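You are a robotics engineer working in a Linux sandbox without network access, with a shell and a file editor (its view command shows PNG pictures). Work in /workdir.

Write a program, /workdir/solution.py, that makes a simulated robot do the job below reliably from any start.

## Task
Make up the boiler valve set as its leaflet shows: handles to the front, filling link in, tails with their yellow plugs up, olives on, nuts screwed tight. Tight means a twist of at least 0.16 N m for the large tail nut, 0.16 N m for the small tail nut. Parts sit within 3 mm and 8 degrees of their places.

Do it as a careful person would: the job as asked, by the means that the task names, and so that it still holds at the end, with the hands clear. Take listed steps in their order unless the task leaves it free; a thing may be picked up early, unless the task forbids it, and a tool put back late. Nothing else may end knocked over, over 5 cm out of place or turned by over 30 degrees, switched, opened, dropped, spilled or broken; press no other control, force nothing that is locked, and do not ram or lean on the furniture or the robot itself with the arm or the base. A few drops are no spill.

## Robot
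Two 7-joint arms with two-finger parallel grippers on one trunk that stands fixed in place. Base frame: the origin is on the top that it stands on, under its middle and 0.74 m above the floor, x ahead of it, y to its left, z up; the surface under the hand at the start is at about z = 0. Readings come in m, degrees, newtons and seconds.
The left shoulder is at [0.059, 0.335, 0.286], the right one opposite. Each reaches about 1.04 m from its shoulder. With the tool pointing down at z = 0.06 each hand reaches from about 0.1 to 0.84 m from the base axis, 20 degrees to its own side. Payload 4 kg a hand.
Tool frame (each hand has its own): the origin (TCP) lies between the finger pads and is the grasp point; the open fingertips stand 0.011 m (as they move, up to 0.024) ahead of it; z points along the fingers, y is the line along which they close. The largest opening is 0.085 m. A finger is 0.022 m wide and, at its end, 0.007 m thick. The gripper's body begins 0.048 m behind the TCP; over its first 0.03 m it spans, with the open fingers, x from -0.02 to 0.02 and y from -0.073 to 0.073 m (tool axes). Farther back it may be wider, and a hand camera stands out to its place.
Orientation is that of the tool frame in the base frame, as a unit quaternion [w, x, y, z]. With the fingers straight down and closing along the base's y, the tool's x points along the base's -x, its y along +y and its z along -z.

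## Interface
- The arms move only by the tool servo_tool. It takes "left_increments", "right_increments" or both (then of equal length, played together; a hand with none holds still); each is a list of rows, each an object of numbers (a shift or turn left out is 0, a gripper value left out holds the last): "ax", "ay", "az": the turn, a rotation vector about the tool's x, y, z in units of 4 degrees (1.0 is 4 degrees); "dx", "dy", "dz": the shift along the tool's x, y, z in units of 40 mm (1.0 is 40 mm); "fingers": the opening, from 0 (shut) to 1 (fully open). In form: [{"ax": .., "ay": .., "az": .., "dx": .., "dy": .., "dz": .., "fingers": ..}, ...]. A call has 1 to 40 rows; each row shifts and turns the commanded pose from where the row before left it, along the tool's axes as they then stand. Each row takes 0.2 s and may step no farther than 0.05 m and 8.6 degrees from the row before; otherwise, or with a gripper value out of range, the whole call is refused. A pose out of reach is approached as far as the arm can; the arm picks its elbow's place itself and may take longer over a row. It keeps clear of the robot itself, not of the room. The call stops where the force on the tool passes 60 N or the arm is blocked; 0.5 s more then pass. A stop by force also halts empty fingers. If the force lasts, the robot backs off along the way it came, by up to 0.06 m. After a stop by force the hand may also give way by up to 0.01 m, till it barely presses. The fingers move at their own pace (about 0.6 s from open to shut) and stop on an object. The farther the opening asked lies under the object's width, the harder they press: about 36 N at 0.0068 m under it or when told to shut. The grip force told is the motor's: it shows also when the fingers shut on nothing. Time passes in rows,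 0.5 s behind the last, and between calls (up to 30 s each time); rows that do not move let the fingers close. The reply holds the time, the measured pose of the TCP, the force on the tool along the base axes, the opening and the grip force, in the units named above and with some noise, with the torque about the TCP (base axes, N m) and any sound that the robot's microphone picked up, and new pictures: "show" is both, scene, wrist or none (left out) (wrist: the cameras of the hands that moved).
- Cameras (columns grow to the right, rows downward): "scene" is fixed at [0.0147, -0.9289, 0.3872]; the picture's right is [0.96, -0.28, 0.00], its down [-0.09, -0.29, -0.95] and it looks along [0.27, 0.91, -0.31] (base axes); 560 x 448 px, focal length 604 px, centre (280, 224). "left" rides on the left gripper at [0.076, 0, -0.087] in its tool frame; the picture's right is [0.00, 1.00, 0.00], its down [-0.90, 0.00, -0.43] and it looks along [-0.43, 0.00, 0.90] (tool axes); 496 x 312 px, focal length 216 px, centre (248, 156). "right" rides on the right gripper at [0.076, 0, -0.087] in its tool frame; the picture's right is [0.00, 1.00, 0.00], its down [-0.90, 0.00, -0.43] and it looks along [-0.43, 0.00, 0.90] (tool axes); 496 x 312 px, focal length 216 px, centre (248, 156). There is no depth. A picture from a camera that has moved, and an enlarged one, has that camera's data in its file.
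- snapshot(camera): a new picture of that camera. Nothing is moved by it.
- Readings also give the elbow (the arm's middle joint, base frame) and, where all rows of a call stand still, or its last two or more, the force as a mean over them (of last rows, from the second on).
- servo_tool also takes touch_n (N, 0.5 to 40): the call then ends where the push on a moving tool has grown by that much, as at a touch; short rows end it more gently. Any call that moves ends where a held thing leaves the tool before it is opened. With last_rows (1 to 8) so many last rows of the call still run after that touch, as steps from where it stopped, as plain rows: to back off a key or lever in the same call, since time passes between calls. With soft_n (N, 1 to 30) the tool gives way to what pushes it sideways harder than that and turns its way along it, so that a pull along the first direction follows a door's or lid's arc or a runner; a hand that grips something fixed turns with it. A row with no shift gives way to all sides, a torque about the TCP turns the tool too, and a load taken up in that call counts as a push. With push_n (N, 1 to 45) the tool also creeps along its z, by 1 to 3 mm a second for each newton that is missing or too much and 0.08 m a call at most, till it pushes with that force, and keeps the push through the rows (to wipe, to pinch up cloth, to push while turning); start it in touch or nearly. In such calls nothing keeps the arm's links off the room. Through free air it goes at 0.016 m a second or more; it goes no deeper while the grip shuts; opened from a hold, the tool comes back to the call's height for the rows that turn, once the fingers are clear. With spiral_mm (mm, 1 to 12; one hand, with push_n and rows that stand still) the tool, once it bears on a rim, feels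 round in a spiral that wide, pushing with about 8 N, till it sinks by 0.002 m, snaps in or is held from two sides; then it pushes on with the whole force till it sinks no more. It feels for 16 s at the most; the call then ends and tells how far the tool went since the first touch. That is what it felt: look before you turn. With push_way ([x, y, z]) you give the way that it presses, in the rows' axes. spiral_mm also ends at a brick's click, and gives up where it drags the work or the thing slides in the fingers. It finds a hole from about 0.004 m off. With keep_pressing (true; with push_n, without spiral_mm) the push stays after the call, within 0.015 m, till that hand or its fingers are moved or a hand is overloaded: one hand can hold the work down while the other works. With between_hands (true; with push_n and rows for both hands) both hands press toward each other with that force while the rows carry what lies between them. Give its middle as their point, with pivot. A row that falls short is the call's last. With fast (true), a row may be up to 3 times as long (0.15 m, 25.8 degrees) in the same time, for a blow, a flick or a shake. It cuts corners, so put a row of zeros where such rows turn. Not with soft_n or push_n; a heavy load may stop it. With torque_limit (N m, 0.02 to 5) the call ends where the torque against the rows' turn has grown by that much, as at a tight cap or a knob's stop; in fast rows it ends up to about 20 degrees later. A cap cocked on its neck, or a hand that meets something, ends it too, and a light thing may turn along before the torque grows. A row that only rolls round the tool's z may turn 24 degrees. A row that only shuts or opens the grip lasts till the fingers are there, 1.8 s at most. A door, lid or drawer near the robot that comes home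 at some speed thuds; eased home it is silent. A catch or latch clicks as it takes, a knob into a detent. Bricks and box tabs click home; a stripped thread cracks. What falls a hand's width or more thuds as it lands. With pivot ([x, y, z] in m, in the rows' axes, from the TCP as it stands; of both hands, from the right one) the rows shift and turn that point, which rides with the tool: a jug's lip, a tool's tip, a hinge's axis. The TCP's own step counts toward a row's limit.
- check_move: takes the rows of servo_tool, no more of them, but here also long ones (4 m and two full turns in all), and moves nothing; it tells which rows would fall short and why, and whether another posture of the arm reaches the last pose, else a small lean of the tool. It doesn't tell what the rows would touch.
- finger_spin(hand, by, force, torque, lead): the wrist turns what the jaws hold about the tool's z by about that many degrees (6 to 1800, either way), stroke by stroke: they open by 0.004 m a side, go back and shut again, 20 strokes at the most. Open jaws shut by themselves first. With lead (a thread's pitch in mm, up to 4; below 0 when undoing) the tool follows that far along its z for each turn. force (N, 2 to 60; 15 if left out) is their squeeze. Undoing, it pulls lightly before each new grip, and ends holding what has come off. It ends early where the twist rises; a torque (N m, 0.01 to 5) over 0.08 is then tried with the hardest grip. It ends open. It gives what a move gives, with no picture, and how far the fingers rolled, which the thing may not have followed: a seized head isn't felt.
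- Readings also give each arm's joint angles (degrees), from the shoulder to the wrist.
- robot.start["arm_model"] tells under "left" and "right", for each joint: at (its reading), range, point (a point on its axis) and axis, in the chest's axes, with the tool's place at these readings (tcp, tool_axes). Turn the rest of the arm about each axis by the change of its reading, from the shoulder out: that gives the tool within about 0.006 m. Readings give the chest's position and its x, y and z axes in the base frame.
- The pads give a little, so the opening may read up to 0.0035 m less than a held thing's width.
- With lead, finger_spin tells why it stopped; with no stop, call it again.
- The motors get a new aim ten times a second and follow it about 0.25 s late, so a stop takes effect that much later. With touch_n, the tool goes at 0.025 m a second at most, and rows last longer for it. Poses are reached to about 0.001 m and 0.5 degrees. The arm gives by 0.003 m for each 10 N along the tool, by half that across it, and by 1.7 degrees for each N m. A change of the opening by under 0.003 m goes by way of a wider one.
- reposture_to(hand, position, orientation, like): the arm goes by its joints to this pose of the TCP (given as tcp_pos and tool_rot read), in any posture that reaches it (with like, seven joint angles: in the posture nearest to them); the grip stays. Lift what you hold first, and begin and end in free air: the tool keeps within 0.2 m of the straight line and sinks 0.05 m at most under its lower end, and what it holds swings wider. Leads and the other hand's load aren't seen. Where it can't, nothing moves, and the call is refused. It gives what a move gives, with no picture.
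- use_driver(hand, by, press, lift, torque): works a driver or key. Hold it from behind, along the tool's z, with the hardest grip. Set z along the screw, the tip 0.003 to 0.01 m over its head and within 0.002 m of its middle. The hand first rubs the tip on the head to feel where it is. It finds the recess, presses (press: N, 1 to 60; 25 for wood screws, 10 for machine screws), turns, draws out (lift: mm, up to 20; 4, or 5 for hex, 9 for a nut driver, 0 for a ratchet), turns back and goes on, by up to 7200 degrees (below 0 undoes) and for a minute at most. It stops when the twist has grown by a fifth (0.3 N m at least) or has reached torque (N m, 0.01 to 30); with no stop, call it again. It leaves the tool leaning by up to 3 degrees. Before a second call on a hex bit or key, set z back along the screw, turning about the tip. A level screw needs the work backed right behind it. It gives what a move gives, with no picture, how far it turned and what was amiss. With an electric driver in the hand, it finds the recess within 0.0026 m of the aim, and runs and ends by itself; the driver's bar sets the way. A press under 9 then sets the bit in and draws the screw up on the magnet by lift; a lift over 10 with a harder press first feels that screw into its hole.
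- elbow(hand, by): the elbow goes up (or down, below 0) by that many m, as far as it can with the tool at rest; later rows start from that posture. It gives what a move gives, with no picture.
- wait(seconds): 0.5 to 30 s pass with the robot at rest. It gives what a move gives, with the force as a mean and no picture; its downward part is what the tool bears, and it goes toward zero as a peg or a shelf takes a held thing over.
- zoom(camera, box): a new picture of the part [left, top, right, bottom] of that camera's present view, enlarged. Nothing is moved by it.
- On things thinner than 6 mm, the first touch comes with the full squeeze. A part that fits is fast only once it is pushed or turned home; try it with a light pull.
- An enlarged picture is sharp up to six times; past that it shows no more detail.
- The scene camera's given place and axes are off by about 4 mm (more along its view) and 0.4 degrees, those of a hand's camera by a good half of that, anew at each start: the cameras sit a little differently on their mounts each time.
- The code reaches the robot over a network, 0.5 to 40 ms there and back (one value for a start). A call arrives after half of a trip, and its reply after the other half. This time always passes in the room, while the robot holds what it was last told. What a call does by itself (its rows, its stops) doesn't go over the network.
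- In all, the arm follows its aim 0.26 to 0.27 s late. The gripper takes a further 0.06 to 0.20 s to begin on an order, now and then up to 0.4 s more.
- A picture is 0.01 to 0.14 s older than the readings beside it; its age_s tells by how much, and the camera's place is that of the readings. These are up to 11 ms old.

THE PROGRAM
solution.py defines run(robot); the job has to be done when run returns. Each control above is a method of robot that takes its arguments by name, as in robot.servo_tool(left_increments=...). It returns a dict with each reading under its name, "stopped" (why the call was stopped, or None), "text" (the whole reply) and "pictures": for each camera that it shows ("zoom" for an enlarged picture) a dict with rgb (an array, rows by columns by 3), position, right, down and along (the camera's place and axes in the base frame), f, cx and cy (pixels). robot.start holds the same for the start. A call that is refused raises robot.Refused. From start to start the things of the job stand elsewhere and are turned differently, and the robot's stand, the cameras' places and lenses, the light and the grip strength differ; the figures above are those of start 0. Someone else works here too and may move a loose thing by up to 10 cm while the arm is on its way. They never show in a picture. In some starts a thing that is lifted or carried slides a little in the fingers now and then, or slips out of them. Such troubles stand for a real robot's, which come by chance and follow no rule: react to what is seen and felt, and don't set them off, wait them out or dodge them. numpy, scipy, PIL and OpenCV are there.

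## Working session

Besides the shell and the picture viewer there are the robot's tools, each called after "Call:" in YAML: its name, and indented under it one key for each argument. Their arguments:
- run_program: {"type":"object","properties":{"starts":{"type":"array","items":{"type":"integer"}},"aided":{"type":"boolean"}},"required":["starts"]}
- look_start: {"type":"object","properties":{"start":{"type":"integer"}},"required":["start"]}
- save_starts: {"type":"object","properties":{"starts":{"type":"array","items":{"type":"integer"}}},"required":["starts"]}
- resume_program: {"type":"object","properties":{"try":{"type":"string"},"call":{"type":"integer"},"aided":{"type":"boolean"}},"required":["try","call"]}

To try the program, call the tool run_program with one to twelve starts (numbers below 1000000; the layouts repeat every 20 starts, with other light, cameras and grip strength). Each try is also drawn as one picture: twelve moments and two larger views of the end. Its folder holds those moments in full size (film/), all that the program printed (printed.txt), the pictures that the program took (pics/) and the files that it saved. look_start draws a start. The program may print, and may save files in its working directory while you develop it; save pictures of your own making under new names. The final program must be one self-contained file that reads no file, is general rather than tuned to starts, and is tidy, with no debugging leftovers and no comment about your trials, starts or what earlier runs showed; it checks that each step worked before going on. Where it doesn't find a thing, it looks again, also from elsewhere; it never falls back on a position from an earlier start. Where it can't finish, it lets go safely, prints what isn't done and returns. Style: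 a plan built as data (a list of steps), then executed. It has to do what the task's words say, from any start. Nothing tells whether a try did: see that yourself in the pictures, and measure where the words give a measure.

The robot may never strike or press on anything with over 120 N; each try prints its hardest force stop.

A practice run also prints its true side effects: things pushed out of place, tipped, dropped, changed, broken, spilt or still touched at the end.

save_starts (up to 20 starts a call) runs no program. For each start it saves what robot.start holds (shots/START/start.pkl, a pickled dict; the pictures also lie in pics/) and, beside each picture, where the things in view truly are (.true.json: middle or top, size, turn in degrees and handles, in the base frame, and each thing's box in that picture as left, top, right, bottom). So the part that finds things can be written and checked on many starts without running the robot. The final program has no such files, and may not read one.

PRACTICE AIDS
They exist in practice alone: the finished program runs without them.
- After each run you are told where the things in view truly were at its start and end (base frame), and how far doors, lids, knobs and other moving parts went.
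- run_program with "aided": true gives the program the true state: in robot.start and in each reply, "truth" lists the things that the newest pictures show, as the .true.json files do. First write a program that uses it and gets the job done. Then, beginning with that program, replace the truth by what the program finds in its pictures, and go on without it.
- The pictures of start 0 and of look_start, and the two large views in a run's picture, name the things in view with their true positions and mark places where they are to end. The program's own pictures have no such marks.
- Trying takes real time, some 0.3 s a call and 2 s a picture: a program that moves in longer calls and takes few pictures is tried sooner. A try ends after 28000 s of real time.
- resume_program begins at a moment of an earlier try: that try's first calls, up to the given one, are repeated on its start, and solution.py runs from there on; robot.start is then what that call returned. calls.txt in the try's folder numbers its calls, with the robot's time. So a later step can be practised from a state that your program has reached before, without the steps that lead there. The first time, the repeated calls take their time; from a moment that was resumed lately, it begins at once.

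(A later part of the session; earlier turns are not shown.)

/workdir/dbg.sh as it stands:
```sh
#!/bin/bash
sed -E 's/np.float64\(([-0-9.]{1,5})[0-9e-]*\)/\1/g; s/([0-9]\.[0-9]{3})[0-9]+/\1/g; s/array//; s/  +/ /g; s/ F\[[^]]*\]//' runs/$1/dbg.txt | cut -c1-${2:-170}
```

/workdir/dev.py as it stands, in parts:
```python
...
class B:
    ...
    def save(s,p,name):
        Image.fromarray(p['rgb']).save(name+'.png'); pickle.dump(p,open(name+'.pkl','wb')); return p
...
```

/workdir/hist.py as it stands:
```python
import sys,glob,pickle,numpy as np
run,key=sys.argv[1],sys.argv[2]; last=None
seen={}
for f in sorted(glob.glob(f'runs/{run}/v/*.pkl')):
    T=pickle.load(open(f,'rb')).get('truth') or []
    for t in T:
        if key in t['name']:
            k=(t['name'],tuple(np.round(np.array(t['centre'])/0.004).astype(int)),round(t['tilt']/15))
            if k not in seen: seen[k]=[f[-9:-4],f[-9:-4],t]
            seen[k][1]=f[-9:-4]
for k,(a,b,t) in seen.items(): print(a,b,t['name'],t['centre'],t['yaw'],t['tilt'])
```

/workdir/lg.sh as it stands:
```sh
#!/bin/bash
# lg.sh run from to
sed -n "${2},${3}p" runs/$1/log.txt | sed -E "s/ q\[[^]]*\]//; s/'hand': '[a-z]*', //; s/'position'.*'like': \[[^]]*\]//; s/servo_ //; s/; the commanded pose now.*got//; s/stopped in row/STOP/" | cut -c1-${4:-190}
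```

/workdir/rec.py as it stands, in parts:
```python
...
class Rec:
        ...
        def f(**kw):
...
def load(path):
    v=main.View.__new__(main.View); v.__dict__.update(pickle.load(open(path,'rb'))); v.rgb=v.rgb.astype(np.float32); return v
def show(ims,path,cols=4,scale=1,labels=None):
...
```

View /workdir/tmp/a.png

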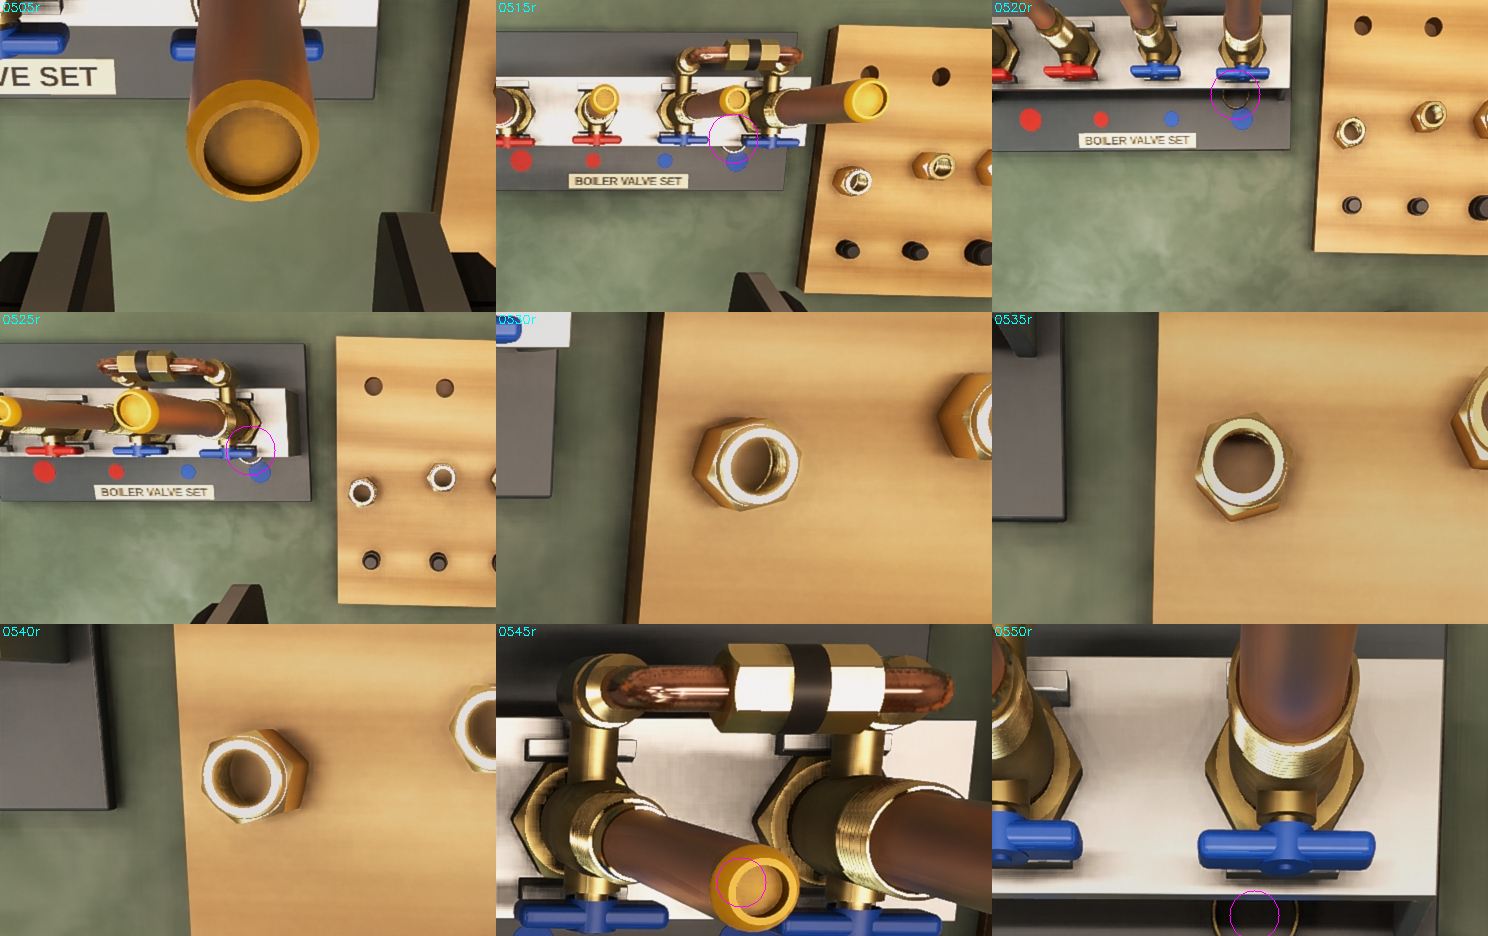

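```bash
cd /workdir; for s in 40 41 42 43 44 45 46 47 48 49 50 51; do echo == $s; ./dbg.sh 031_start$s 230 | grep -E " trouble |DROP" | grep -v dropped | sed -E 's/the (right|left) arm did not get through: //; s/; the commanded.*//; s/ t[0-9]+ / /; s/ trouble//' | cut -c1-130; done
```

```text
== 40
== 41
#500 large olive w0.3 stopped in row 7 (right hand): the held thing left the tool
#1282 large olive w85.2 the large olive is not to be seen
== 42
== 43
DROP 4 filling link 0.092
DROP 6 small tail 0.2
DROP 7 small tail 0.183
DROP 13 large nut 0.194
== 44
DROP 9 large olive 0.114
DROP 11 small olive 0.114
#1290 small olive w30.6 something is in the way of the small olive
== 45
DROP 2 small blue valve 0.222
DROP 3 large blue valve 0.218
#271 large blue valve w0.0 stopped in row 7 (left hand): the held thing left the tool
DROP 11 small olive 0.167
#836 large nut w0.0 stopped in row 8 (right hand): the held thing left the tool
DROP 15 small nut 0.174
== 46
DROP 4 filling link 0.121
#340 filling link w85.1 the right arm refused a move: it found no way there; nothing moved
#474 filling link w85.1 the right arm refused a move: it found no way there; nothing moved
#608 filling link w85.1 the right arm refused a move: it found no way there; nothing moved
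#742 filling link w85.1 the right arm refused a move: it found no way there; nothing moved
#883 filling link w85.1 the right arm refused a move: it found no way there; nothing moved
#1017 filling link w85.3 the right arm refused a move: it found no way there; nothing moved
DROP 6 small tail 0.241
== 47
#75 large red valve w46.6 the large red valve is not seated
#126 large red valve w0.0 stopped in row 17 (left hand): the held thing left the tool
#322 small red valve w0.0 stopped in row 8 (left hand): the held thing left the tool
#401 small red valve w19.0 the fingers did not close on the small red valve
#435 small red valve w19.2 the fingers did not close on the small red valve
#660 small red valve w85.5 the small red valve is not to be seen
#883 small red valve w85.5 the small red valve is not to be seen
#1063 filling link w0.0 stopped in row 6 (right hand): the held thing left the tool
#1076 filling link w39.5 out of reach
#1087 filling link w39.0 out of reach
#1121 filling link w39.7 out of reach
#1132 filling link w39.5 out of reach
#1178 filling link w84.9 the right arm refused a move: it found no way there; nothing moved
#1191 filling link w39.7 out of reach
== 48
DROP 0 large red valve 0.209
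DROP 1 small red valve 0.223
#420 small red valve w85.3 the small red valve is not to be seen
#634 small red valve w85.3 the small red valve is not to be seen
DROP 11 small olive 0.159
#1223 large olive w24.2 the large olive does not go home
#1242 large olive w36.5 stopped in row 3 (right hand): the arm was blocked
#1246 large olive w84.9 stopped in row 3 (right hand): the arm was blocked (hand on something outside)
#1248 large olive w84.9 stopped in row 3 (right hand): the arm was blocked
== 49
DROP 4 filling link 0.136
DROP 5 large tail 0.208
#316 large tail w34.8 something is in the way of the large tail
#353 large tail w34.9 something is in the way of the large tail
#464 small tail w27.2 something is in the way of the small tail
#499 small tail w27.4 something is in the way of the small tail
DROP 6 small tail 0.144
#782 small tail w27.3 something is in the way of the small tail
#834 small tail w27.3 something is in the way of the small tail
#985 large tail w35.1 something is in the way of the large tail
#1037 large tail w35.5 something is in the way of the large tail
== 50
DROP 11 small olive 0.123
#1169 small olive w32.0 out of reach
== 51
DROP 1 small red valve 0.152
#125 small red valve w37.7 something is in the way of the small red valve
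#167 small red valve w37.3 something is in the way of the small red valve
#255 small red valve w19.2 the fingers did not close on the small red valve
#297 small red valve w19.2 the fingers did not close on the small red valve
#339 small red valve w19.1 the fingers did not close on the small red valve
#497 small red valve w19.2 the small red valve slipped out of the fingers
#543 small blue valve w19.3 the small blue valve slipped out of the fingers
#584 small blue valve w19.0 the small blue valve slipped out of the fingers
#630 small blue valve w19.3 the small blue valve slipped out of the fingers
#667 small blue valve w36.7 something is in the way of the small blue valve
#706 small blue valve w37.1 something is in the way of the small blue valve
#934 small blue valve w85.1 the small blue valve is not to be seen
#1160 small blue valve w85.3 the small blue valve is not to be seen
```

```bash
cd /workdir; ./dbg.sh 031_start47 250 | sed -n 1,75p | grep -v "examined w85.. $" | cut -c1-215
```

```text
#41 t91 large red valve confirm w46.2 (([358. , 386.8, 92. ]), (array([0.36, 0.39, 0.09]), -4.36))
#46 t97 large red valve gripped w25.9 err[-0. -0.5 -0. ] yaw-94.0 tilt0
#53 t105 large red valve target w25.9 (([335.86, 129. , 50. ]), -0.08, 0.727) err[ 0.1 -0.5 0.6] yaw-90.0 tilt0
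#65 t116 large red valve hover w25.9 (-0.52, 0.739) err[-0.1 -0.2 0.3] yaw-90.0 tilt0
#68 t120 large red valve down w25.9 11.225
#69 t121 large red valve down w25.9 11.225
#70 t122 large red valve down w25.9 11.025
#75 t126 large red valve seated w46.6 
large red valve at place 1: the large red valve is not seated
#75 t126 large red valve trouble w46.6 the large red valve is not seated
#82 t132 large red valve seated w46.2 
#95 t146 large red valve strays w85.1 (([335.86, 129. , 50. ]), [(array([313.22, 126.99, 118.34]), 22, 0.52), (array([352.75, 271.04, 96.31]), 3, 0.51)])
 truth [([327, 128, 64], 19)]
#110 t174 large red valve examined w85.1 (([314.29, 128.07, 115.61]), 21, 0.55)
#123 t198 large red valve rescue w25.8 
 truth [([327, 129, 64], 18)]
large red valve at place 1: the left arm did not get through: stopped in row 17 (left hand): the held thing left the tool; the commanded pose is now the measured one
#126 t204 large red valve trouble w0.0 the left arm did not get through: stopped in row 17 (left hand): the held thing left the tool; the commanded pose is now the measured one
#140 t221 large red valve strays w85.4 (([632.6, 440.4, 207.4]), [(array([513.07, 276.5 , 36.82]), 72, 0.68)])
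 truth [([541, 305, 19], 72)]
#153 t237 large red valve examined w85.4 (([513.09, 276.75, 37.1 ]), 73, 0.74)
#162 t254 large red valve rescue w25.9 
 truth [([542, 305, 19], 72)]
#166 t267 large red valve set down w25.9 (-73, ([ 2.01, 1.06, 14.85]))
#181 t284 large red valve strays w84.9 (([632., 434., 0.]), [(array([634.85, 463.13, 37.39]), 73, 0.72)])
 truth [([634, 423, 19], 72)]
#192 t298 large red valve examined w84.9 (([634.88, 463.1 , 37.74]), 73, 0.71)
#206 t323 large red valve rescue w25.5 
 truth [([635, 422, 19], 72)]
#210 t336 large red valve set down w25.5 (-37, ([ 0.68, -1.59, 1.15]))
#225 t355 large red valve strays w85.0 (([632., 434., 0.]), [(array([633.23, 430.49, 88.9 ]), 4, 0.69)])
 truth [([633, 425, 44], 0)]
#236 t367 large red valve examined w85.0 (([632.53, 430.28, 89.93]), 3, 0.68)
#241 t373 large red valve confirm w46.5 (([632.53, 430.28, 92. ]), (array([0.63, 0.43, 0.09]), 89.87))
#246 t382 large red valve gripped w26.0 err[-0.2 0.3 -5. ] yaw0.0 tilt0
#253 t389 large red valve target w26.0 (([335.65, 129.02, 50. ]), -0.08, 0.718) err[ 0.2 -0.1 -4.8] yaw-90.0 tilt0
#263 t398 large red valve hover w26.0 (4.406, 0.572) err[-0.3 0.2 -0.5] yaw-89.0 tilt0
#266 t402 large red valve down w26.0 9.293
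#267 t404 large red valve down w26.0 0.193
#272 t408 large red valve seated w46.0 (([-0.22, -0.28, 0. ]), -1.20)
#283 t421 small red valve strays w85.2 (([632., 434., 0.]), [])
 truth [([344, 273, 49], 0)]
#298 t437 small red valve strays w85.2 (([335.86, 129. , 50. ]), [(array([349.61, 271.23, 96.4 ]), 1, 0.63)])
 truth [([344, 273, 49], 0)]
#313 t461 small red valve examined w85.2 (([350.43, 272.6 , 91.78]), 6, 0.61)
#320 t474 small red valve rescue w23.1 
 truth [([344, 272, 49], 1)]
small red valve at place 2: the left arm did not get through: stopped in row 8 (left hand): the held thing left the tool; the commanded pose is now the measured one
#322 t477 small red valve trouble w0.0 the left arm did not get through: stopped in row 8 (left hand): the held thing left the tool; the commanded pose is now the measured one
#336 t492 small red valve strays w85.2 (([349.4, 270.1, 223.5]), [(array([358.5 , 364.69, 26. ]), 97, 0.66)])
 truth [([355, 321, 34], 96)]
#351 t522 small red valve examined w85.2 (([358.46, 364.24, 24.24]), 99, 0.7)
#360 t540 small red valve rescue w22.7 
 truth [([356, 319, 34], 97)]
#364 t552 small red valve set down w22.4 (98, ([0.06, 0.13, 3.46]))
#379 t573 small red valve strays w85.3 (([632., 434., 0.]), [(array([630.9 , 477.76, 7.57]), 99, 0.63)])
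 truth [([629, 435, 17], 97)]
#390 t588 small red valve examined w85.3 (([630.55, 477.91, 8.33]), 99, 0.65)
small red valve at place 2: the fingers did not close on the small red valve
#401 t612 small red valve trouble w19.0 the fingers did not close on the small red valve
#415 t628 small red valve strays w85.2 (([632., 434., 0.]), [(array([632.38, 476.17, 7.63]), 99, 0.61)])
 truth [([629, 433, 17], 97)]
#426 t643 small red valve examined w85.2 (([632.04, 476.6 , 8.91]), 99, 0.65)
small red valve at place 2: the fingers did not close on the small red valve
#435 t666 small red valve trouble w19.2 the fingers did not close on the small red valve
#449 t683 small red valve strays w85.5 (([632., 434., 0.]), [(array([634.1 , 475.07, 7.28]), 100, 0.62)])
 truth [([630, 432, 17], 97)]
#460 t698 small red valve examined w85.5 (([634.01, 475.36, 8.25]), 99, 0.68)
#475 t716 small red valve strays w85.5 (([349.4, 270.1, 223.5]), [])
 truth [([630, 432, 17], 97)]
#488 t731 small red valve strays w85.5 (([335.86, 129. , 50. ]), [])
 truth [([630, 432, 17], 97)]
#517 t766 small red valve strays w85.5 (([320., 330., 0.]), [])
 truth [([630, 432, 17], 97)]
#532 t784 small red valve strays w85.5 (([500., 330., 0.]), [])
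```

```bash
cd /workdir; ./dbg.sh 031_start48 250 | grep -A22 "DROP 1 " | grep -v "examined w85.. $" | cut -c1-190; echo; ./dbg.sh 031_start51 250 | grep -A62 "DROP 1 " | grep -v "examined w85.. $" | grep -v "^small"| cut -c1-170
```

```text
DROP 1 small red valve 0.223
small red valve at place 2: dropped
#206 t304 small red valve trouble w0.1 dropped
#222 t319 small red valve strays w85.3 (([563.6, 394.2, 243.6]), [(array([530. , 207.1 , 15.04]), 89, 0.57)])
 truth [([511, 248, 18], 90)]
#250 t358 small red valve strays w85.3 (([268.6, 414. , 229.4]), [])
 truth [([511, 248, 18], 90)]
#277 t388 small red valve strays w85.3 (([320. , 330.14, 0. ]), [])
 truth [([511, 248, 18], 90)]
#292 t406 small red valve strays w85.3 (([500. , 330.14, 0. ]), [])
 truth [([511, 248, 18], 90)]
#303 t434 small red valve strays w85.3 (([140. , 330.14, 0. ]), [])
 truth [([511, 248, 18], 90)]
#316 t451 small red valve strays w85.3 (([320. , 110.14, 0. ]), [])
 truth [([511, 248, 18], 90)]
#331 t469 small red valve strays w85.3 (([500. , 110.14, 0. ]), [])
 truth [([511, 248, 18], 90)]
#342 t500 small red valve strays w85.3 (([140. , 110.14, 0. ]), [])
 truth [([511, 248, 18], 90)]
#357 t525 small red valve strays w85.3 (([320. , 530.14, 0. ]), [])
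 truth [([511, 248, 18], 90)]
#372 t540 small red valve strays w85.3 (([500. , 530.14, 0. ]), [])

DROP 1 small red valve 0.152
#85 t133 small red valve trouble w0.0 dropped
#101 t150 small red valve strays w85.1 (([290.3, 313.5, 172.7]), [(array([371.87, 314.78, 25.73]), 98, 0.6)])
 truth [([328, 314, 37], 96)]
#116 t175 small red valve examined w85.1 (([372.13, 314.51, 25.39]), 98, 0.61)
#125 t195 small red valve trouble w37.7 something is in the way of the small red valve
while letting go: the left arm did not get through: stopped in row 5 (left hand): the held thing left the tool; the commanded pose is now the measured one
#146 t221 small red valve strays w84.8 (([290.3, 313.5, 172.7]), [(array([347.68, 321.03, 25.57]), 98, 0.66)])
 truth [([305, 314, 37], 97)]
#161 t249 small red valve examined w84.8 (([347.38, 320.81, 24.65]), 99, 0.66)
#167 t264 small red valve trouble w37.3 something is in the way of the small red valve
#185 t287 small red valve strays w85.0 (([290.3, 313.5, 172.7]), [(array([345.32, 314.99, 26.61]), 93, 0.6)])
 truth [([301, 316, 34], 91)]
#200 t316 small red valve examined w85.0 (([345.17, 315.23, 25.91]), 93, 0.64)
#210 t335 small red valve rescue w23.0 
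 truth [([300, 316, 34], 91)]
#214 t347 small red valve set down w23.0 (93, ([-0.16, -1.68, 9.11]))
#231 t367 small red valve strays w85.2 (([564. , 446.04, 0. ]), [(array([558.98, 489.05, 9.43]), 98, 0.64)])
 truth [([550, 446, 17], 96)]
#246 t390 small red valve examined w85.2 (([559.16, 489.43, 10.04]), 97, 0.67)
#255 t413 small red valve trouble w19.2 the fingers did not close on the small red valve
#273 t434 small red valve strays w85.2 (([564. , 446.04, 0. ]), [(array([565.03, 487.05, 9.84]), 98, 0.64)])
 truth [([553, 445, 17], 97)]
#288 t458 small red valve examined w85.2 (([564.43, 486.89, 8.81]), 98, 0.64)
#297 t481 small red valve trouble w19.2 the fingers did not close on the small red valve
#315 t503 small red valve strays w85.4 (([564. , 446.04, 0. ]), [(array([566.63, 484.72, 8.32]), 98, 0.65)])
 truth [([556, 443, 17], 97)]
#330 t528 small red valve examined w85.4 (([566.43, 484.92, 9.05]), 98, 0.68)
#339 t551 small red valve trouble w19.1 the fingers did not close on the small red valve
#357 t573 small red valve strays w85.4 (([564. , 446.04, 0. ]), [(array([567.35, 484.27, 8.08]), 99, 0.65)])
 truth [([557, 442, 17], 97)]
#372 t597 small red valve examined w85.4 (([567.57, 484.35, 8.56]), 98, 0.69)
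#387 t616 small red valve strays w85.4 (([290.3, 313.5, 172.7]), [])
 truth [([557, 442, 17], 97)]
#414 t655 small red valve strays w85.4 (([320. , 380.04, 0. ]), [])
 truth [([557, 442, 17], 97)]
#429 t675 small red valve strays w85.4 (([500. , 380.04, 0. ]), [(array([452.06, 268.21, 27.46]), 99, 0.53), (array([573.55, 484.35, 11.91]), 95, 0.51)])
 truth [([557, 442, 17], 97)]
#444 t708 small red valve examined w85.4 (([452.05, 268.79, 27.67]), 97, 0.56)
#452 t724 small red valve rescue w23.3 
 truth [([557, 442, 17], 97)]
#456 t734 small red valve set down w22.2 (97, ([ 3.31, -0.23, 47.61]))
#473 t753 small red valve strays w85.2 (([564. , 446.04, 0. ]), [(array([554.74, 491.43, 40.55]), 69, 0.51)])
 truth [([554, 439, 17], 97)]
#488 t778 small red valve examined w84.9 (([555.04, 491.27, 40.12]), 69, 0.58)
#496 t797 small red valve rescue w19.8 
 truth [([554, 439, 17], 97)]
#497 t798 small red valve trouble w19.2 the small red valve slipped out of the fingers
#513 t816 small blue valve strays w85.0 (([553.7, 492. , 64.5]), [(array([550.22, 486.26, 41.73]), 69, 0.55)])
 truth [([579, 454, 27], 68)]
#528 t839 small blue valve examined w85.0 (([550.42, 485.95, 40.47]), 69, 0.63)
#542 t864 small blue valve rescue w19.9 
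 truth [([581, 452, 29], 86)]
#543 t865 small blue valve trouble w19.3 the small blue valve slipped out of the fingers
#559 t882 small blue valve strays w85.0 (([549. , 482.8, 55. ]), [(array([550.58, 482.29, 41.27]), 69, 0.53)])
```

```bash
cd /workdir; cat > sh.py <<'E'
import sys,glob
from exp import *
run,a,b=sys.argv[1],int(sys.argv[2]),int(sys.argv[3]); cols=int(sys.argv[4]) if len(sys.argv)>4 else 3
fs=[f for f in sorted(glob.glob(f'runs/{run}/v/*.pkl')) if a<=int(f[-9:-5])<=b][:9]
show([load(f).rgb for f in fs],'tmp/a.png',cols,0.8,[f[-9:-4] for f in fs])
E
python3 sh.py 031_start48 207 240; cp tmp/a.png tmp/b.png; python3 sh.py 031_start51 86 165; ./lg.sh 031_start51 117 131 200; ./lg.sh 031_start51 162 168 200
```

```text
#117 176.4 l n1  p[298.4, 174.2, 289.8] F[-0.3, -0.2, 0.2] T[-0.01, -0.02, -0.02] w85.1 g0.1 J[38, -10, -5, 120, 11, 59, -48]  
#118 180.7 repost l n0 {} p[500.2, 450.2, 290.0] F[-1.1, -0.1, 0.4] T[0.0, -0.03, 0.0] w85.1 g0.0 J[-11, 12, 10, 99, -9, 56, 24]  
#119 181.7 l n2  p[499.9, 450.0, 291.1] F[0.5, 0.2, -0.3] T[-0.02, 0.01, -0.03] w85.1 g0.0 J[-10, 11, 10, 99, -8, 55, 24]  
#120 182.4 l n1 {'show': 'wrist'} p[499.9, 450.0, 291.1] F[0.4, -0.6, -0.5] T[0.01, 0.03, -0.01] w85.1 g0.1 J[-10, 11, 10, 99, -8, 55, 24]  
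#121 183.2 l n1  p[499.9, 450.0, 291.1] F[-0.2, 0.0, -0.1] T[-0.03, 0.02, -0.02] w85.1 g0.1 J[-10, 11, 10, 99, -8, 55, 24]  
#122 185.4 repost l n0 {} p[360.1, 314.3, 259.7] F[0.6, 0.4, -0.1] T[-0.01, 0.0, 0.04] w85.1 g0.1 J[1, 2, -2, 113, 0, 64, -4]  
#123 186.8 l n2  p[360.0, 314.3, 260.7] F[0.3, -0.6, 0.0] T[-0.01, -0.02, 0.0] w37.4 g0.0 J[1, 2, -2, 113, 0, 64, -4]  
#124 187.6 l n1  p[360.0, 314.3, 260.7] F[-1.1, 0.8, 0.2] T[-0.02, -0.02, -0.01] w37.4 g0.1 J[1, 2, -2, 113, 0, 64, -4]  
#125 195.2 l n18 {'touch_n': 6} p[360.1, 314.1, 91.7] F[0.4, 0.5, -0.8] T[0.02, -0.02, -0.03] w37.7 g0.0 J[-1, 21, -5, 130, 4, 28, -8] STOP 18 (left hand): the force on the tool changed by as much as 
#126 196.4 l n3  p[360.0, 314.1, 91.7] F[0.8, 0.2, -0.7] T[0.01, 0.0, -0.01] w37.7 g0.1 J[-1, 21, -5, 130, 4, 28, -8]  
#127 197.3 l n1  p[360.0, 314.1, 91.7] F[0.0, 0.1, -0.1] T[0.0, 0.01, -0.02] w37.7 g7.3 J[-2, 21, -5, 130, 4, 28, -8]  
#128 198.8 l n7  p[360.1, 313.7, 153.6] F[-0.3, -0.2, -0.4] T[-0.01, -0.07, 0.0] w34.4 g0.2 J[-3, 12, -6, 126, 2, 42, -7] STOP 5 (left hand): the held thing left the tool; the commanded pose is now th
#129 199.9 l n3  p[359.5, 313.9, 152.9] F[0.5, 0.6, -0.9] T[-0.01, 0.01, 0.05] w34.4 g0.1 J[-3, 12, -6, 126, 2, 42, -7]  
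#130 200.7 l n1  p[359.5, 313.9, 153.0] F[0.2, 0.2, 0.1] T[0.0, -0.02, 0.01] w34.4 g0.0 J[-3, 12, -6, 126, 2, 42, -7]  
#131 202.0 l n4  p[359.5, 314.3, 220.4] F[-0.4, -0.7, -0.1] T[0.02, 0.02, 0.0] w34.4 g0.1 J[-3, 5, -6, 119, 1, 56, -5]  
#162 249.8 l n1  p[275.4, 173.9, 289.9] F[-0.6, 0.3, -0.5] T[0.04, -0.02, -0.01] w84.8 g0.0 J[41, -12, -6, 122, 11, 60, -52]  
#163 252.7 repost l n0 {} p[335.9, 319.3, 260.1] F[-0.1, 0.8, 0.1] T[-0.03, 0.0, 0.01] w84.8 g0.1 J[5, -1, 3, 117, 0, 64, -12]  
#164 254.2 l n2  p[335.5, 317.7, 260.1] F[0.7, 0.0, -0.2] T[-0.02, -0.02, 0.0] w37.3 g0.0 J[5, -1, 3, 117, 0, 64, -12]  
#165 254.9 l n1  p[335.6, 317.7, 260.2] F[-0.1, 0.5, 0.7] T[0.04, 0.01, 0.01] w37.3 g0.0 J[5, -1, 3, 117, 0, 64, -12]  
#166 262.5 l n18 {'touch_n': 6} p[335.7, 318.0, 83.5] F[-0.3, -0.1, 0.0] T[-0.03, -0.01, -0.01] w37.3 g0.2 J[0, 21, -2, 135, 2, 24, -14]  
#167 263.8 l n8 {'touch_n': 6} p[336.5, 318.7, 74.9] F[-0.4, 0.5, -0.7] T[0.01, 0.01, 0.01] w37.3 g0.2 J[0, 22, -2, 136, 2, 22, -14] STOP 4 (left hand): the force on the tool changed by as much as was
#168 264.9 l n3  p[336.3, 318.8, 74.8] F[-0.1, -0.1, -0.4] T[-0.01, -0.01, 0.0] w37.3 g0.0 J[0, 22, -2, 136, 2, 22, -14]  
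```

View /workdir/tmp/b.png

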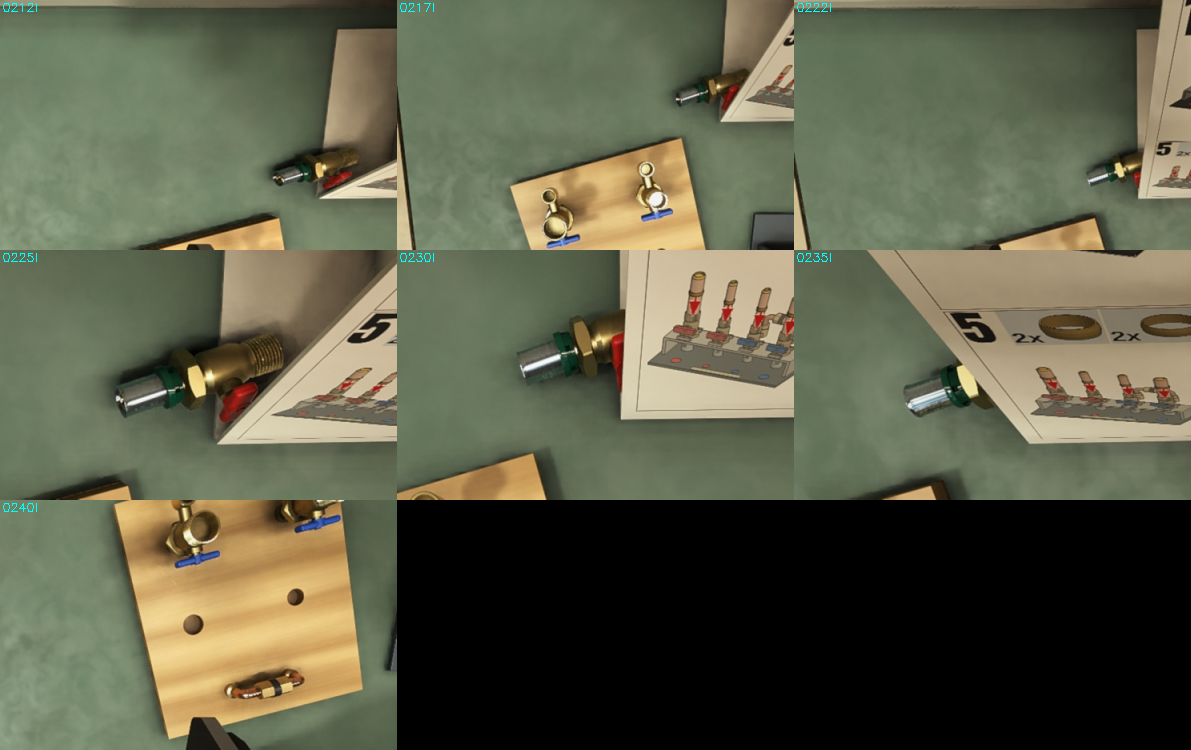

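View /workdir/tmp/a.png

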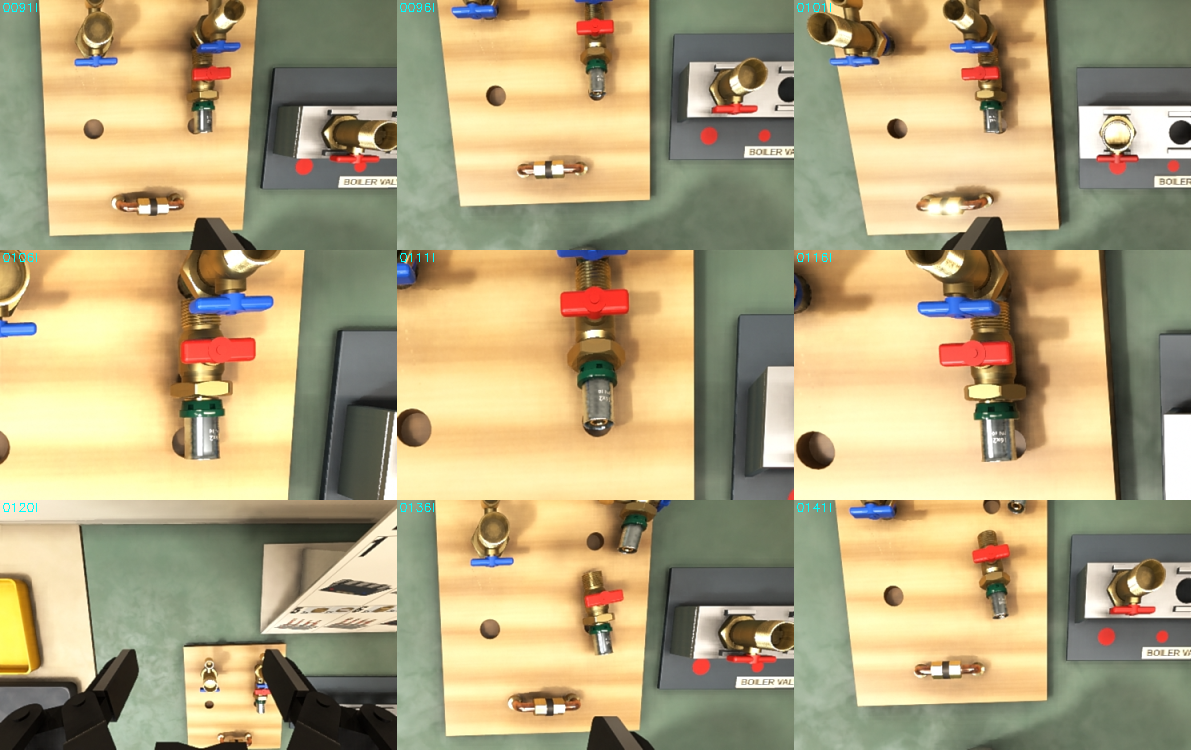

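```bash
cd /workdir; ./dbg.sh 031_start49 250 | grep -A60 "DROP 5 " | grep -v "examined w85.. $" | grep -vE "^(small|large)| (target|hover|down|seated) "| cut -c1-170 | head -42; python3 sh.py 031_start49 283 470
```

```text
DROP 5 large tail 0.208
#275 t358 large tail trouble w0.0 dropped
#291 t376 large tail strays w85.1 (([ 363.8, -495.1, 228.6]), [(array([ 277.53, -431.44, 26.16]), 88, 0.55), (array([ 378.88, -423.6 , 96.95]), 1, 0.6)])
 truth [([322, -445, 28], 90), ([379, -423, 51], 0)]
#306 t410 large tail examined w85.1 (([ 278.29, -430.68, 28.8 ]), 89, 0.65)
#316 t429 large tail trouble w34.8 something is in the way of the large tail
#332 t448 large tail strays w84.7 (([ 363.8, -495.1, 228.6]), [(array([ 277.07, -435.35, 29.92]), 91, 0.54), (array([ 378.93, -423.47, 97.22]), 0, 0.58)])
 truth [([322, -445, 28], 90), ([379, -423, 51], 0)]
#347 t482 large tail examined w84.7 (([ 278.55, -430.18, 26.72]), 89, 0.55)
#353 t498 large tail trouble w34.9 something is in the way of the large tail
#369 t516 large tail strays w85.2 (([ 363.8, -495.1, 228.6]), [(array([ 276.79, -430.91, 20.74]), 87, 0.55), (array([ 378.7 , -423.3 , 96.95]), 1, 0.57)])
 truth [([322, -445, 28], 90), ([379, -423, 51], 0)]
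#384 t549 large tail examined w85.2 (([ 277.16, -432.06, 25.08]), 84, 0.56)
#399 t569 large tail examined w85.2 (([ 378.55, -423.11, 98. ]), 1, 0.71)
#402 t572 large tail confirm w41.6 (([ 378.55, -423.11, 97. ]), (array([ 0.38, -0.42, 0.1 ]), -119.800))
#407 t578 large tail gripped w22.2 err[ 0.6 0.2 -0. ] yaw-99.0 tilt0
#445 t618 small tail strays w84.8 (([ 363.8, -495.1, 228.6]), [(array([ 277.66, -432.54, 31.25]), 90, 0.65)])
 truth [([398, -301, 51], 0), ([388, -362, 51], 0)]
#460 t652 small tail examined w84.9 (([ 277.5 , -432.62, 32.39]), 90, 0.64)
#464 t664 small tail trouble w27.2 something is in the way of the small tail
#480 t683 small tail strays w85.1 (([ 363.8, -495.1, 228.6]), [(array([ 277.58, -432.38, 31.52]), 90, 0.65)])
 truth [([398, -301, 51], 0), ([388, -362, 51], 0)]
#495 t716 small tail examined w85.1 (([ 277.44, -432.61, 31.99]), 90, 0.62)
#499 t729 small tail trouble w27.4 something is in the way of the small tail
#515 t747 small tail strays w85.3 (([ 363.8, -495.1, 228.6]), [(array([ 277.82, -432.29, 31.64]), 90, 0.64)])
 truth [([398, -301, 51], 0), ([388, -362, 51], 0)]
#530 t781 small tail examined w85.3 (([ 277.61, -432.63, 32.83]), 90, 0.62)
#541 t797 small tail confirm w34.8 (([ 397.2, -301.2, 97. ]), (array([ 0.4, -0.3, 0.1]), 0.0))
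#548 t805 small tail gripped w14.6 err[ 0.3 -0.2 0. ] yaw-99.0 tilt0
DROP 6 small tail 0.144
#554 t811 small tail trouble w0.1 dropped
#570 t827 small tail strays w85.4 (([ 399.1, -302.8, 163.3]), [(array([ 278.37, -429.5 , 29.93]), 92, 0.67), (array([ 426.63, -184.14, 9.78]), 99, 0.61), (array([ 388.05,
 truth [([412, -228, 16], 101), ([388, -362, 51], 0)]
#585 t859 small tail examined w85.4 (([ 277.38, -433.02, 29.74]), 90, 0.57)
#600 t879 small tail examined w85.4 (([ 426.09, -185.17, 6.7 ]), 101, 0.68)
#611 t900 small tail rescue w14.9 
 truth [([407, -226, 16], 101), ([388, -362, 51], 0)]
#634 t936 small tail strays w85.1 (([ 572. , -446.09, 0. ]), [(array([ 572.76, -492.46, 7.21]), 90, 0.65)])
 truth [([572, -446, 7], 90), ([388, -362, 51], 0)]
#649 t954 small tail examined w85.1 (([ 572.22, -492.56, 7.95]), 90, 0.66)
#657 t972 small tail rescue w14.7 
 truth [([572, -446, 8], 90), ([388, -362, 51], 0)]
```

View /workdir/tmp/a.png

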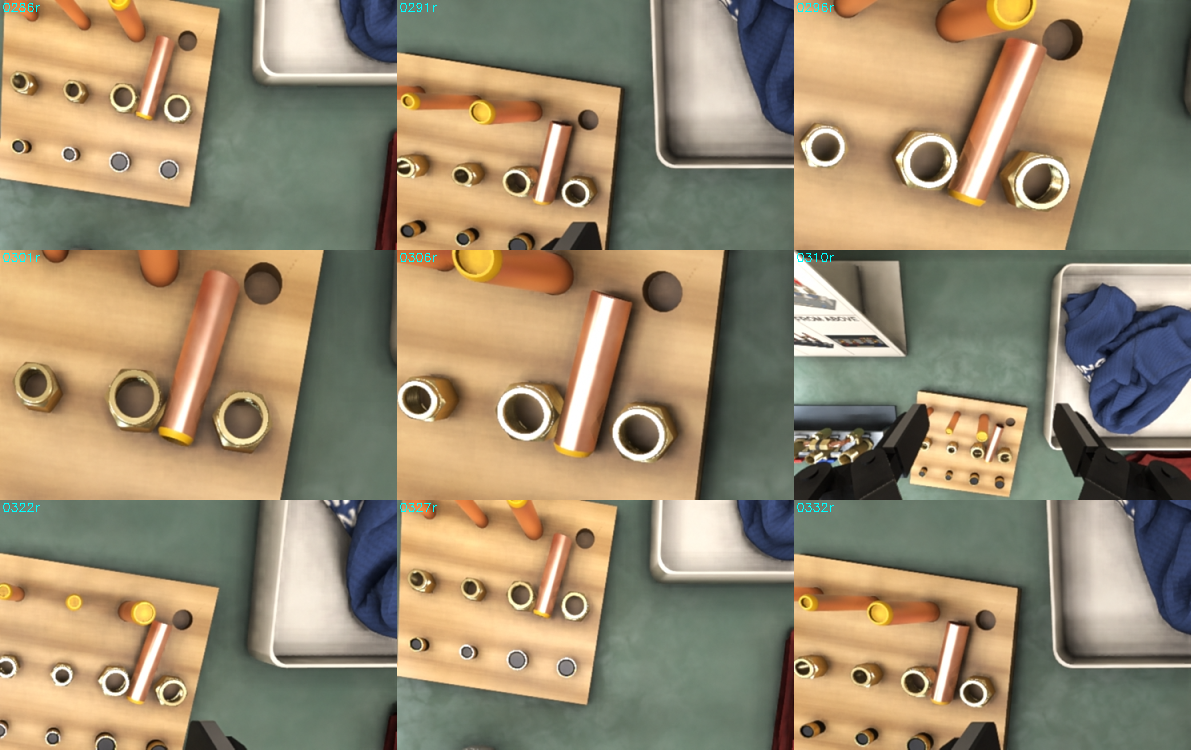

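```bash
cd /workdir; ./dbg.sh 031_start47 250 | grep "link" | grep -vE "^(small|large|fill)" | cut -c1-200 | head -12; ./lg.sh 031_start47 1073 1077 170; python3 hist.py 031_start47 link; ./dbg.sh 031_start46 250 | grep -A22 "DROP 4" | grep -vE "^(small|large|fill)| truth" | cut -c1-200; ./lg.sh 031_start46 338 341 200;  python3 hist.py 031_start46 link; python3 sh.py 031_start46 195 222; cp tmp/a.png tmp/b.png; python3 sh.py 031_start47 1064 1076; python3 -c "
from PIL import Image
a=Image.open('tmp/a.png');b=Image.open('tmp/b.png');c=Image.new('RGB',(a.width,a.height+b.height));c.paste(a,(0,0));c.paste(b,(0,a.height));c.save('tmp/a.png')"
```

```text
#1053 t1504 filling link confirm w39.0 (([269.2, 334.8, 42. ]), (array([0.27, 0.33, 0.04]), -4.14))
#1059 t1511 filling link gripped w19.1 err[ 0.5 0.4 -0. ] yaw-94.0 tilt0
#1063 t1515 filling link trouble w0.0 the right arm did not get through: stopped in row 6 (right hand): the held thing left the tool; the commanded pose is now the measured one
#1075 t1527 filling link strays w85.1 (([268.3, 331.8, 164.9]), [(array([240.7, 351.4, 36. ]), 0, 0.26)])
#1076 t1538 filling link trouble w39.5 the right arm did not get through: out of reach
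#1086 t1546 filling link strays w84.9 (([268.3, 331.8, 164.9]), [(array([240.7, 351.4, 36. ]), 0, 0.26)])
#1087 t1556 filling link trouble w39.0 the right arm did not get through: out of reach
#1097 t1564 filling link strays w85.2 (([268.3, 331.8, 164.9]), [])
#1118 t1599 filling link strays w85.2 (([320., 330., 0.]), [(array([241.2, 350.4, 36. ]), 0, 0.27)])
#1121 t1611 filling link trouble w39.7 the right arm did not get through: out of reach
#1131 t1619 filling link strays w85.1 (([268.3, 331.8, 164.9]), [(array([240.7, 351.4, 36. ]), 0, 0.26)])
#1132 t1630 filling link trouble w39.5 the right arm did not get through: out of reach
#1073 1526.3 r n4  p[238.5, 191.1, 289.5] F[0.8, -0.2, -0.1] T[-0.02, -0.02, -0.04] w85.1 g0.1 J[99, 34, 38, 70, -6, 76, -66]  
#1074 1527.1 r n1  p[238.2, 191.4, 289.3] F[0.6, -0.1, -0.3] T[0.01, -0.02, -0.01] w85.1 g0.1 J[99, 34, 38, 70, -6, 76, -66]  
#1075 zoom {'camera': 'right', 'box': [36, 47, 293, 208]}
#1076 1537.5 r n13  p[212.6, 323.0, 236.2] F[0.2, -0.6, 0.3] T[0.03, -0.01, -0.03] w39.5 g0.1 J[86, 50, 21, 44, -12, 81, -30]  
#1077 1538.6 r n3  p[212.6, 322.9, 236.4] F[0.8, -0.3, 0.1] T[0.02, 0.0, 0.01] w39.5 g0.0 J[86, 50, 21, 44, -12, 81, -30]  
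0005r 1061r filling link [0.269, 0.334, 0.029] -94.0 0
1069r 1300r filling link [0.25, 0.343, 0.026] -136.0 85
DROP 4 filling link 0.121
#209 t283 filling link trouble w0.2 dropped
#223 t298 filling link strays w85.3 (([298.9, 220.2, 141. ]), [(array([341.7, 236.6, 36. ]), 0, 0.28)])
#228 t317 filling link confirm w39.8 (([341.7, 236.6, 36. ]), None)
#239 t339 filling link confirm w39.8 (([342. , 237.2, 42. ]), None)
#256 t362 filling link strays w85.1 (([320. , 180.01, 0. ]), [])
#267 t380 filling link strays w85.1 (([500. , 180.01, 0. ]), [])
#278 t398 filling link strays w85.1 (([140. , 180.01, 0. ]), [])
#291 t419 filling link strays w85.1 (([320. , -39.99, 0. ]), [])
#306 t442 filling link strays w85.1 (([500. , -39.99, 0. ]), [])
#317 t462 filling link strays w85.1 (([140. , -39.99, 0. ]), [])
#328 t481 filling link strays w85.1 (([320. , 380.01, 0. ]), [])
#339 t497 filling link strays w85.1 (([500. , 380.01, 0. ]), [])
#338 497.3 r n1  p[392.1, 130.1, 289.7] F[0.0, 0.2, 0.3] T[-0.01, 0.01, 0.0] w85.1 g0.0 J[78, 32, 30, 71, -4, 71, -52]  
#339 zoom {'camera': 'right', 'box': [0, 0, 317, 200]}
#340 506.9 r n1  p[392.1, 130.1, 289.8] F[0.6, -0.2, 0.2] T[0.0, 0.0, 0.01] w85.1 g0.1 J[78, 32, 30, 71, -4, 71, -52]  
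#341 508.0 r n3  p[392.1, 130.1, 289.8] F[0.5, 0.2, 0.2] T[0.01, -0.01, 0.02] w85.1 g0.1 J[78, 32, 30, 71, -4, 71, -52]  
0005r 0193r filling link [0.299, 0.223, 0.029] -89.0 0
0205r 0205r filling link [0.298, 0.223, 0.029] -89.0 1
0215r 1312r filling link [0.33, 0.232, 0.026] -66.0 85
```

View /workdir/tmp/a.png

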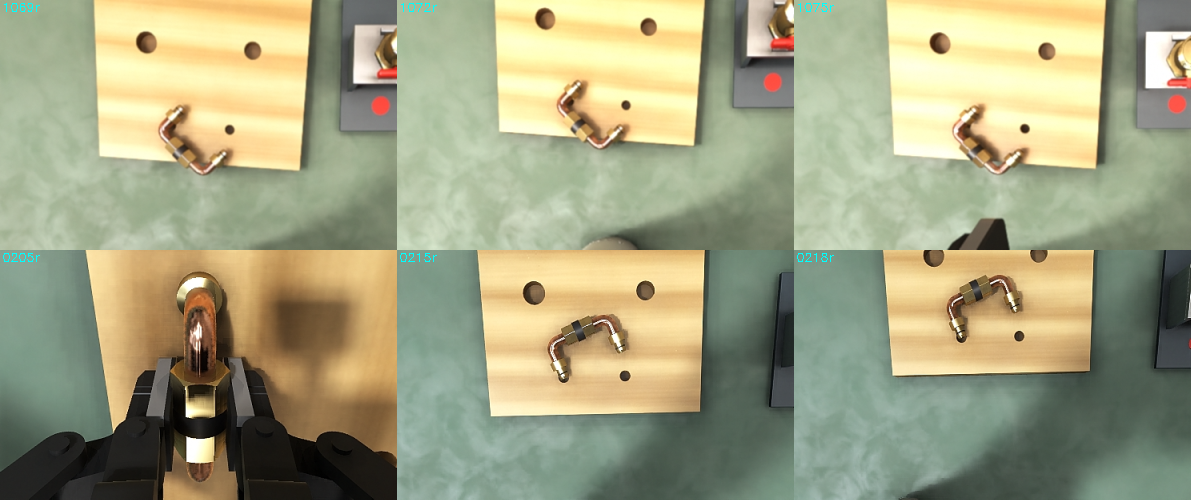

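```bash
cd /workdir; python3 hist.py 031_start50 "small tail olive" | tail -3; python3 hist.py 031_start48 "large tail olive"; ./dbg.sh 031_start48 200 | grep -E "large olive" | grep -v "examined w8... $" | cut -c1-150 | head -24;  python3 sh.py 031_start50 532 545 4; cp tmp/a.png tmp/b.png; python3 sh.py 031_start48 870 905 4; python3 -c "
from PIL import Image
a=Image.open('tmp/a.png');b=Image.open('tmp/b.png');c=Image.new('RGB',(a.width,a.height+b.height));c.paste(b,(0,0));c.paste(a,(0,b.height));c.save('tmp/a.png')"
```

```text
0483r 1287r small tail olive [0.286, 0.014, 0.107] -84.0 0
0501r 0501r small tail olive [0.184, -0.264, 0.047] -88.0 0
0510r 1300r small tail olive [0.181, -0.261, 0.03] -93.0 20
0003r 0970r large tail olive [0.194, -0.36, 0.028] -102.0 0
0003r 1123r large tail olive [0.207, -0.3, 0.028] -102.0 0
0974r 0974r large tail olive [0.194, -0.361, 0.044] -102.0 0
0978r 0978r large tail olive [0.24, 0.128, 0.195] -102.0 0
0981r 0981r large tail olive [0.282, 0.129, 0.195] -102.0 0
0992r 0992r large tail olive [0.283, 0.129, 0.187] -102.0 1
0998r 0998r large tail olive [0.283, 0.129, 0.216] -92.0 22
1009r 1009r large tail olive [0.281, 0.129, 0.21] -92.0 23
1017r 1314r large tail olive [0.27, 0.102, 0.054] 93.0 0
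1127r 1127r large tail olive [0.206, -0.3, 0.045] -102.0 3
1131r 1131r large tail olive [0.241, -0.066, 0.196] -102.0 3
1134r 1134r large tail olive [0.281, -0.068, 0.196] -102.0 3
1141r 1141r large tail olive [0.282, -0.07, 0.186] -102.0 3
1145r 1145r large tail olive [0.282, -0.072, 0.193] -100.0 15
1156r 1156r large tail olive [0.28, -0.07, 0.186] -100.0 15
1160r 1160r large tail olive [0.28, -0.07, 0.194] -93.0 38
1165r 1165r large tail olive [0.283, -0.07, 0.188] -93.0 38
1169r 1219r large tail olive [0.283, -0.07, 0.194] -92.0 38
1176r 1176r large tail olive [0.282, -0.069, 0.188] -92.0 38
1182r 1182r large tail olive [0.282, -0.069, 0.194] -91.0 41
1189r 1205r large tail olive [0.282, -0.071, 0.189] -91.0 41
1195r 1195r large tail olive [0.283, -0.072, 0.197] -91.0 44
1211r 1211r large tail olive [0.279, -0.07, 0.197] -91.0 48
1230r 1230r large tail olive [0.499, -0.339, 0.279] -90.0 1
1252r 1314r large tail olive [0.533, -0.34, 0.004] -90.0 0
#950 t1297 large olive confirm w44.8 (([ 265.2, -375.6, 32. ]), None)
#953 t1299 large olive confirm w44.8 (([ 278.8, -314.8, 32. ]), None)
#956 t1302 large olive confirm w44.8 (([ 306., -194., 32.]), None)
#959 t1304 large olive confirm w44.8 (([ 280.4, -254. , 32. ]), None)
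#962 t1306 large olive confirm w44.8 (([ 195.6, -359.6, 32. ]), (array([ 0.19, -0.36, 0.03]), 0.0))
#968 t1312 large olive gripped w25.6 err[ 0.2 0.4 -0. ] yaw-102.0 tilt0
#974 t1317 large olive shift w25.6 (1.756, 0.476)
#978 t1323 large olive target w25.6 (([284.88, 129.07, 181. ]), 0.025, 0.600) err[-3.3 0.3 -1.7] yaw-102.0 tilt0
#990 t1332 large olive hover w25.6 (-0.71, 0.568) err[-2.2 -0.3 -1.8] yaw-102.0 tilt1
#993 t1335 large olive down w25.6 73.415
#994 t1336 large olive down w25.6 73.515
#995 t1339 large olive down w24.3 52.815
#1007 t1349 large olive hover w24.3 (2.281, 0.178) err[-2.1 0.4 25.1] yaw-92.0 tilt23
#1010 t1356 large olive down w24.3 5.715
#1102 t1462 large olive strays w85.3 (([ 233.9, -179.3, 180.3]), [(array([ 205.75, -298.87, 32. ]), 0, 0.71), (array([ 280.83, -314.23, 32. ]), 0, 0.7
#1113 t1480 large olive examined w85.3 (([ 207.29, -299.01, 32. ]), 0, 0.88)
#1116 t1486 large olive confirm w45.2 (([ 207.29, -299.01, 32. ]), (array([ 0.21, -0.3 , 0.03]), 159.335))
#1121 t1491 large olive gripped w25.1 err[0.2 0.4 0. ] yaw-102.0 tilt0
#1127 t1496 large olive shift w25.1 (3.05, 0.472)
#1131 t1501 large olive target w25.1 (([285.25, -70.06, 181. ]), 0.025, 0.574) err[-3.8 0.3 -1.5] yaw-102.0 tilt3
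#1139 t1507 large olive hover w25.1 (-1.13, 0.574) err[-3.5 -0.1 -1.7] yaw-102.0 tilt3
#1142 t1509 large olive down w25.1 79.930
#1154 t1518 large olive hover w25.1 (2.75, 0.182) err[-3.2 -0.4 0.9] yaw-100.0 tilt15
#1157 t1520 large olive down w25.1 76.930
```

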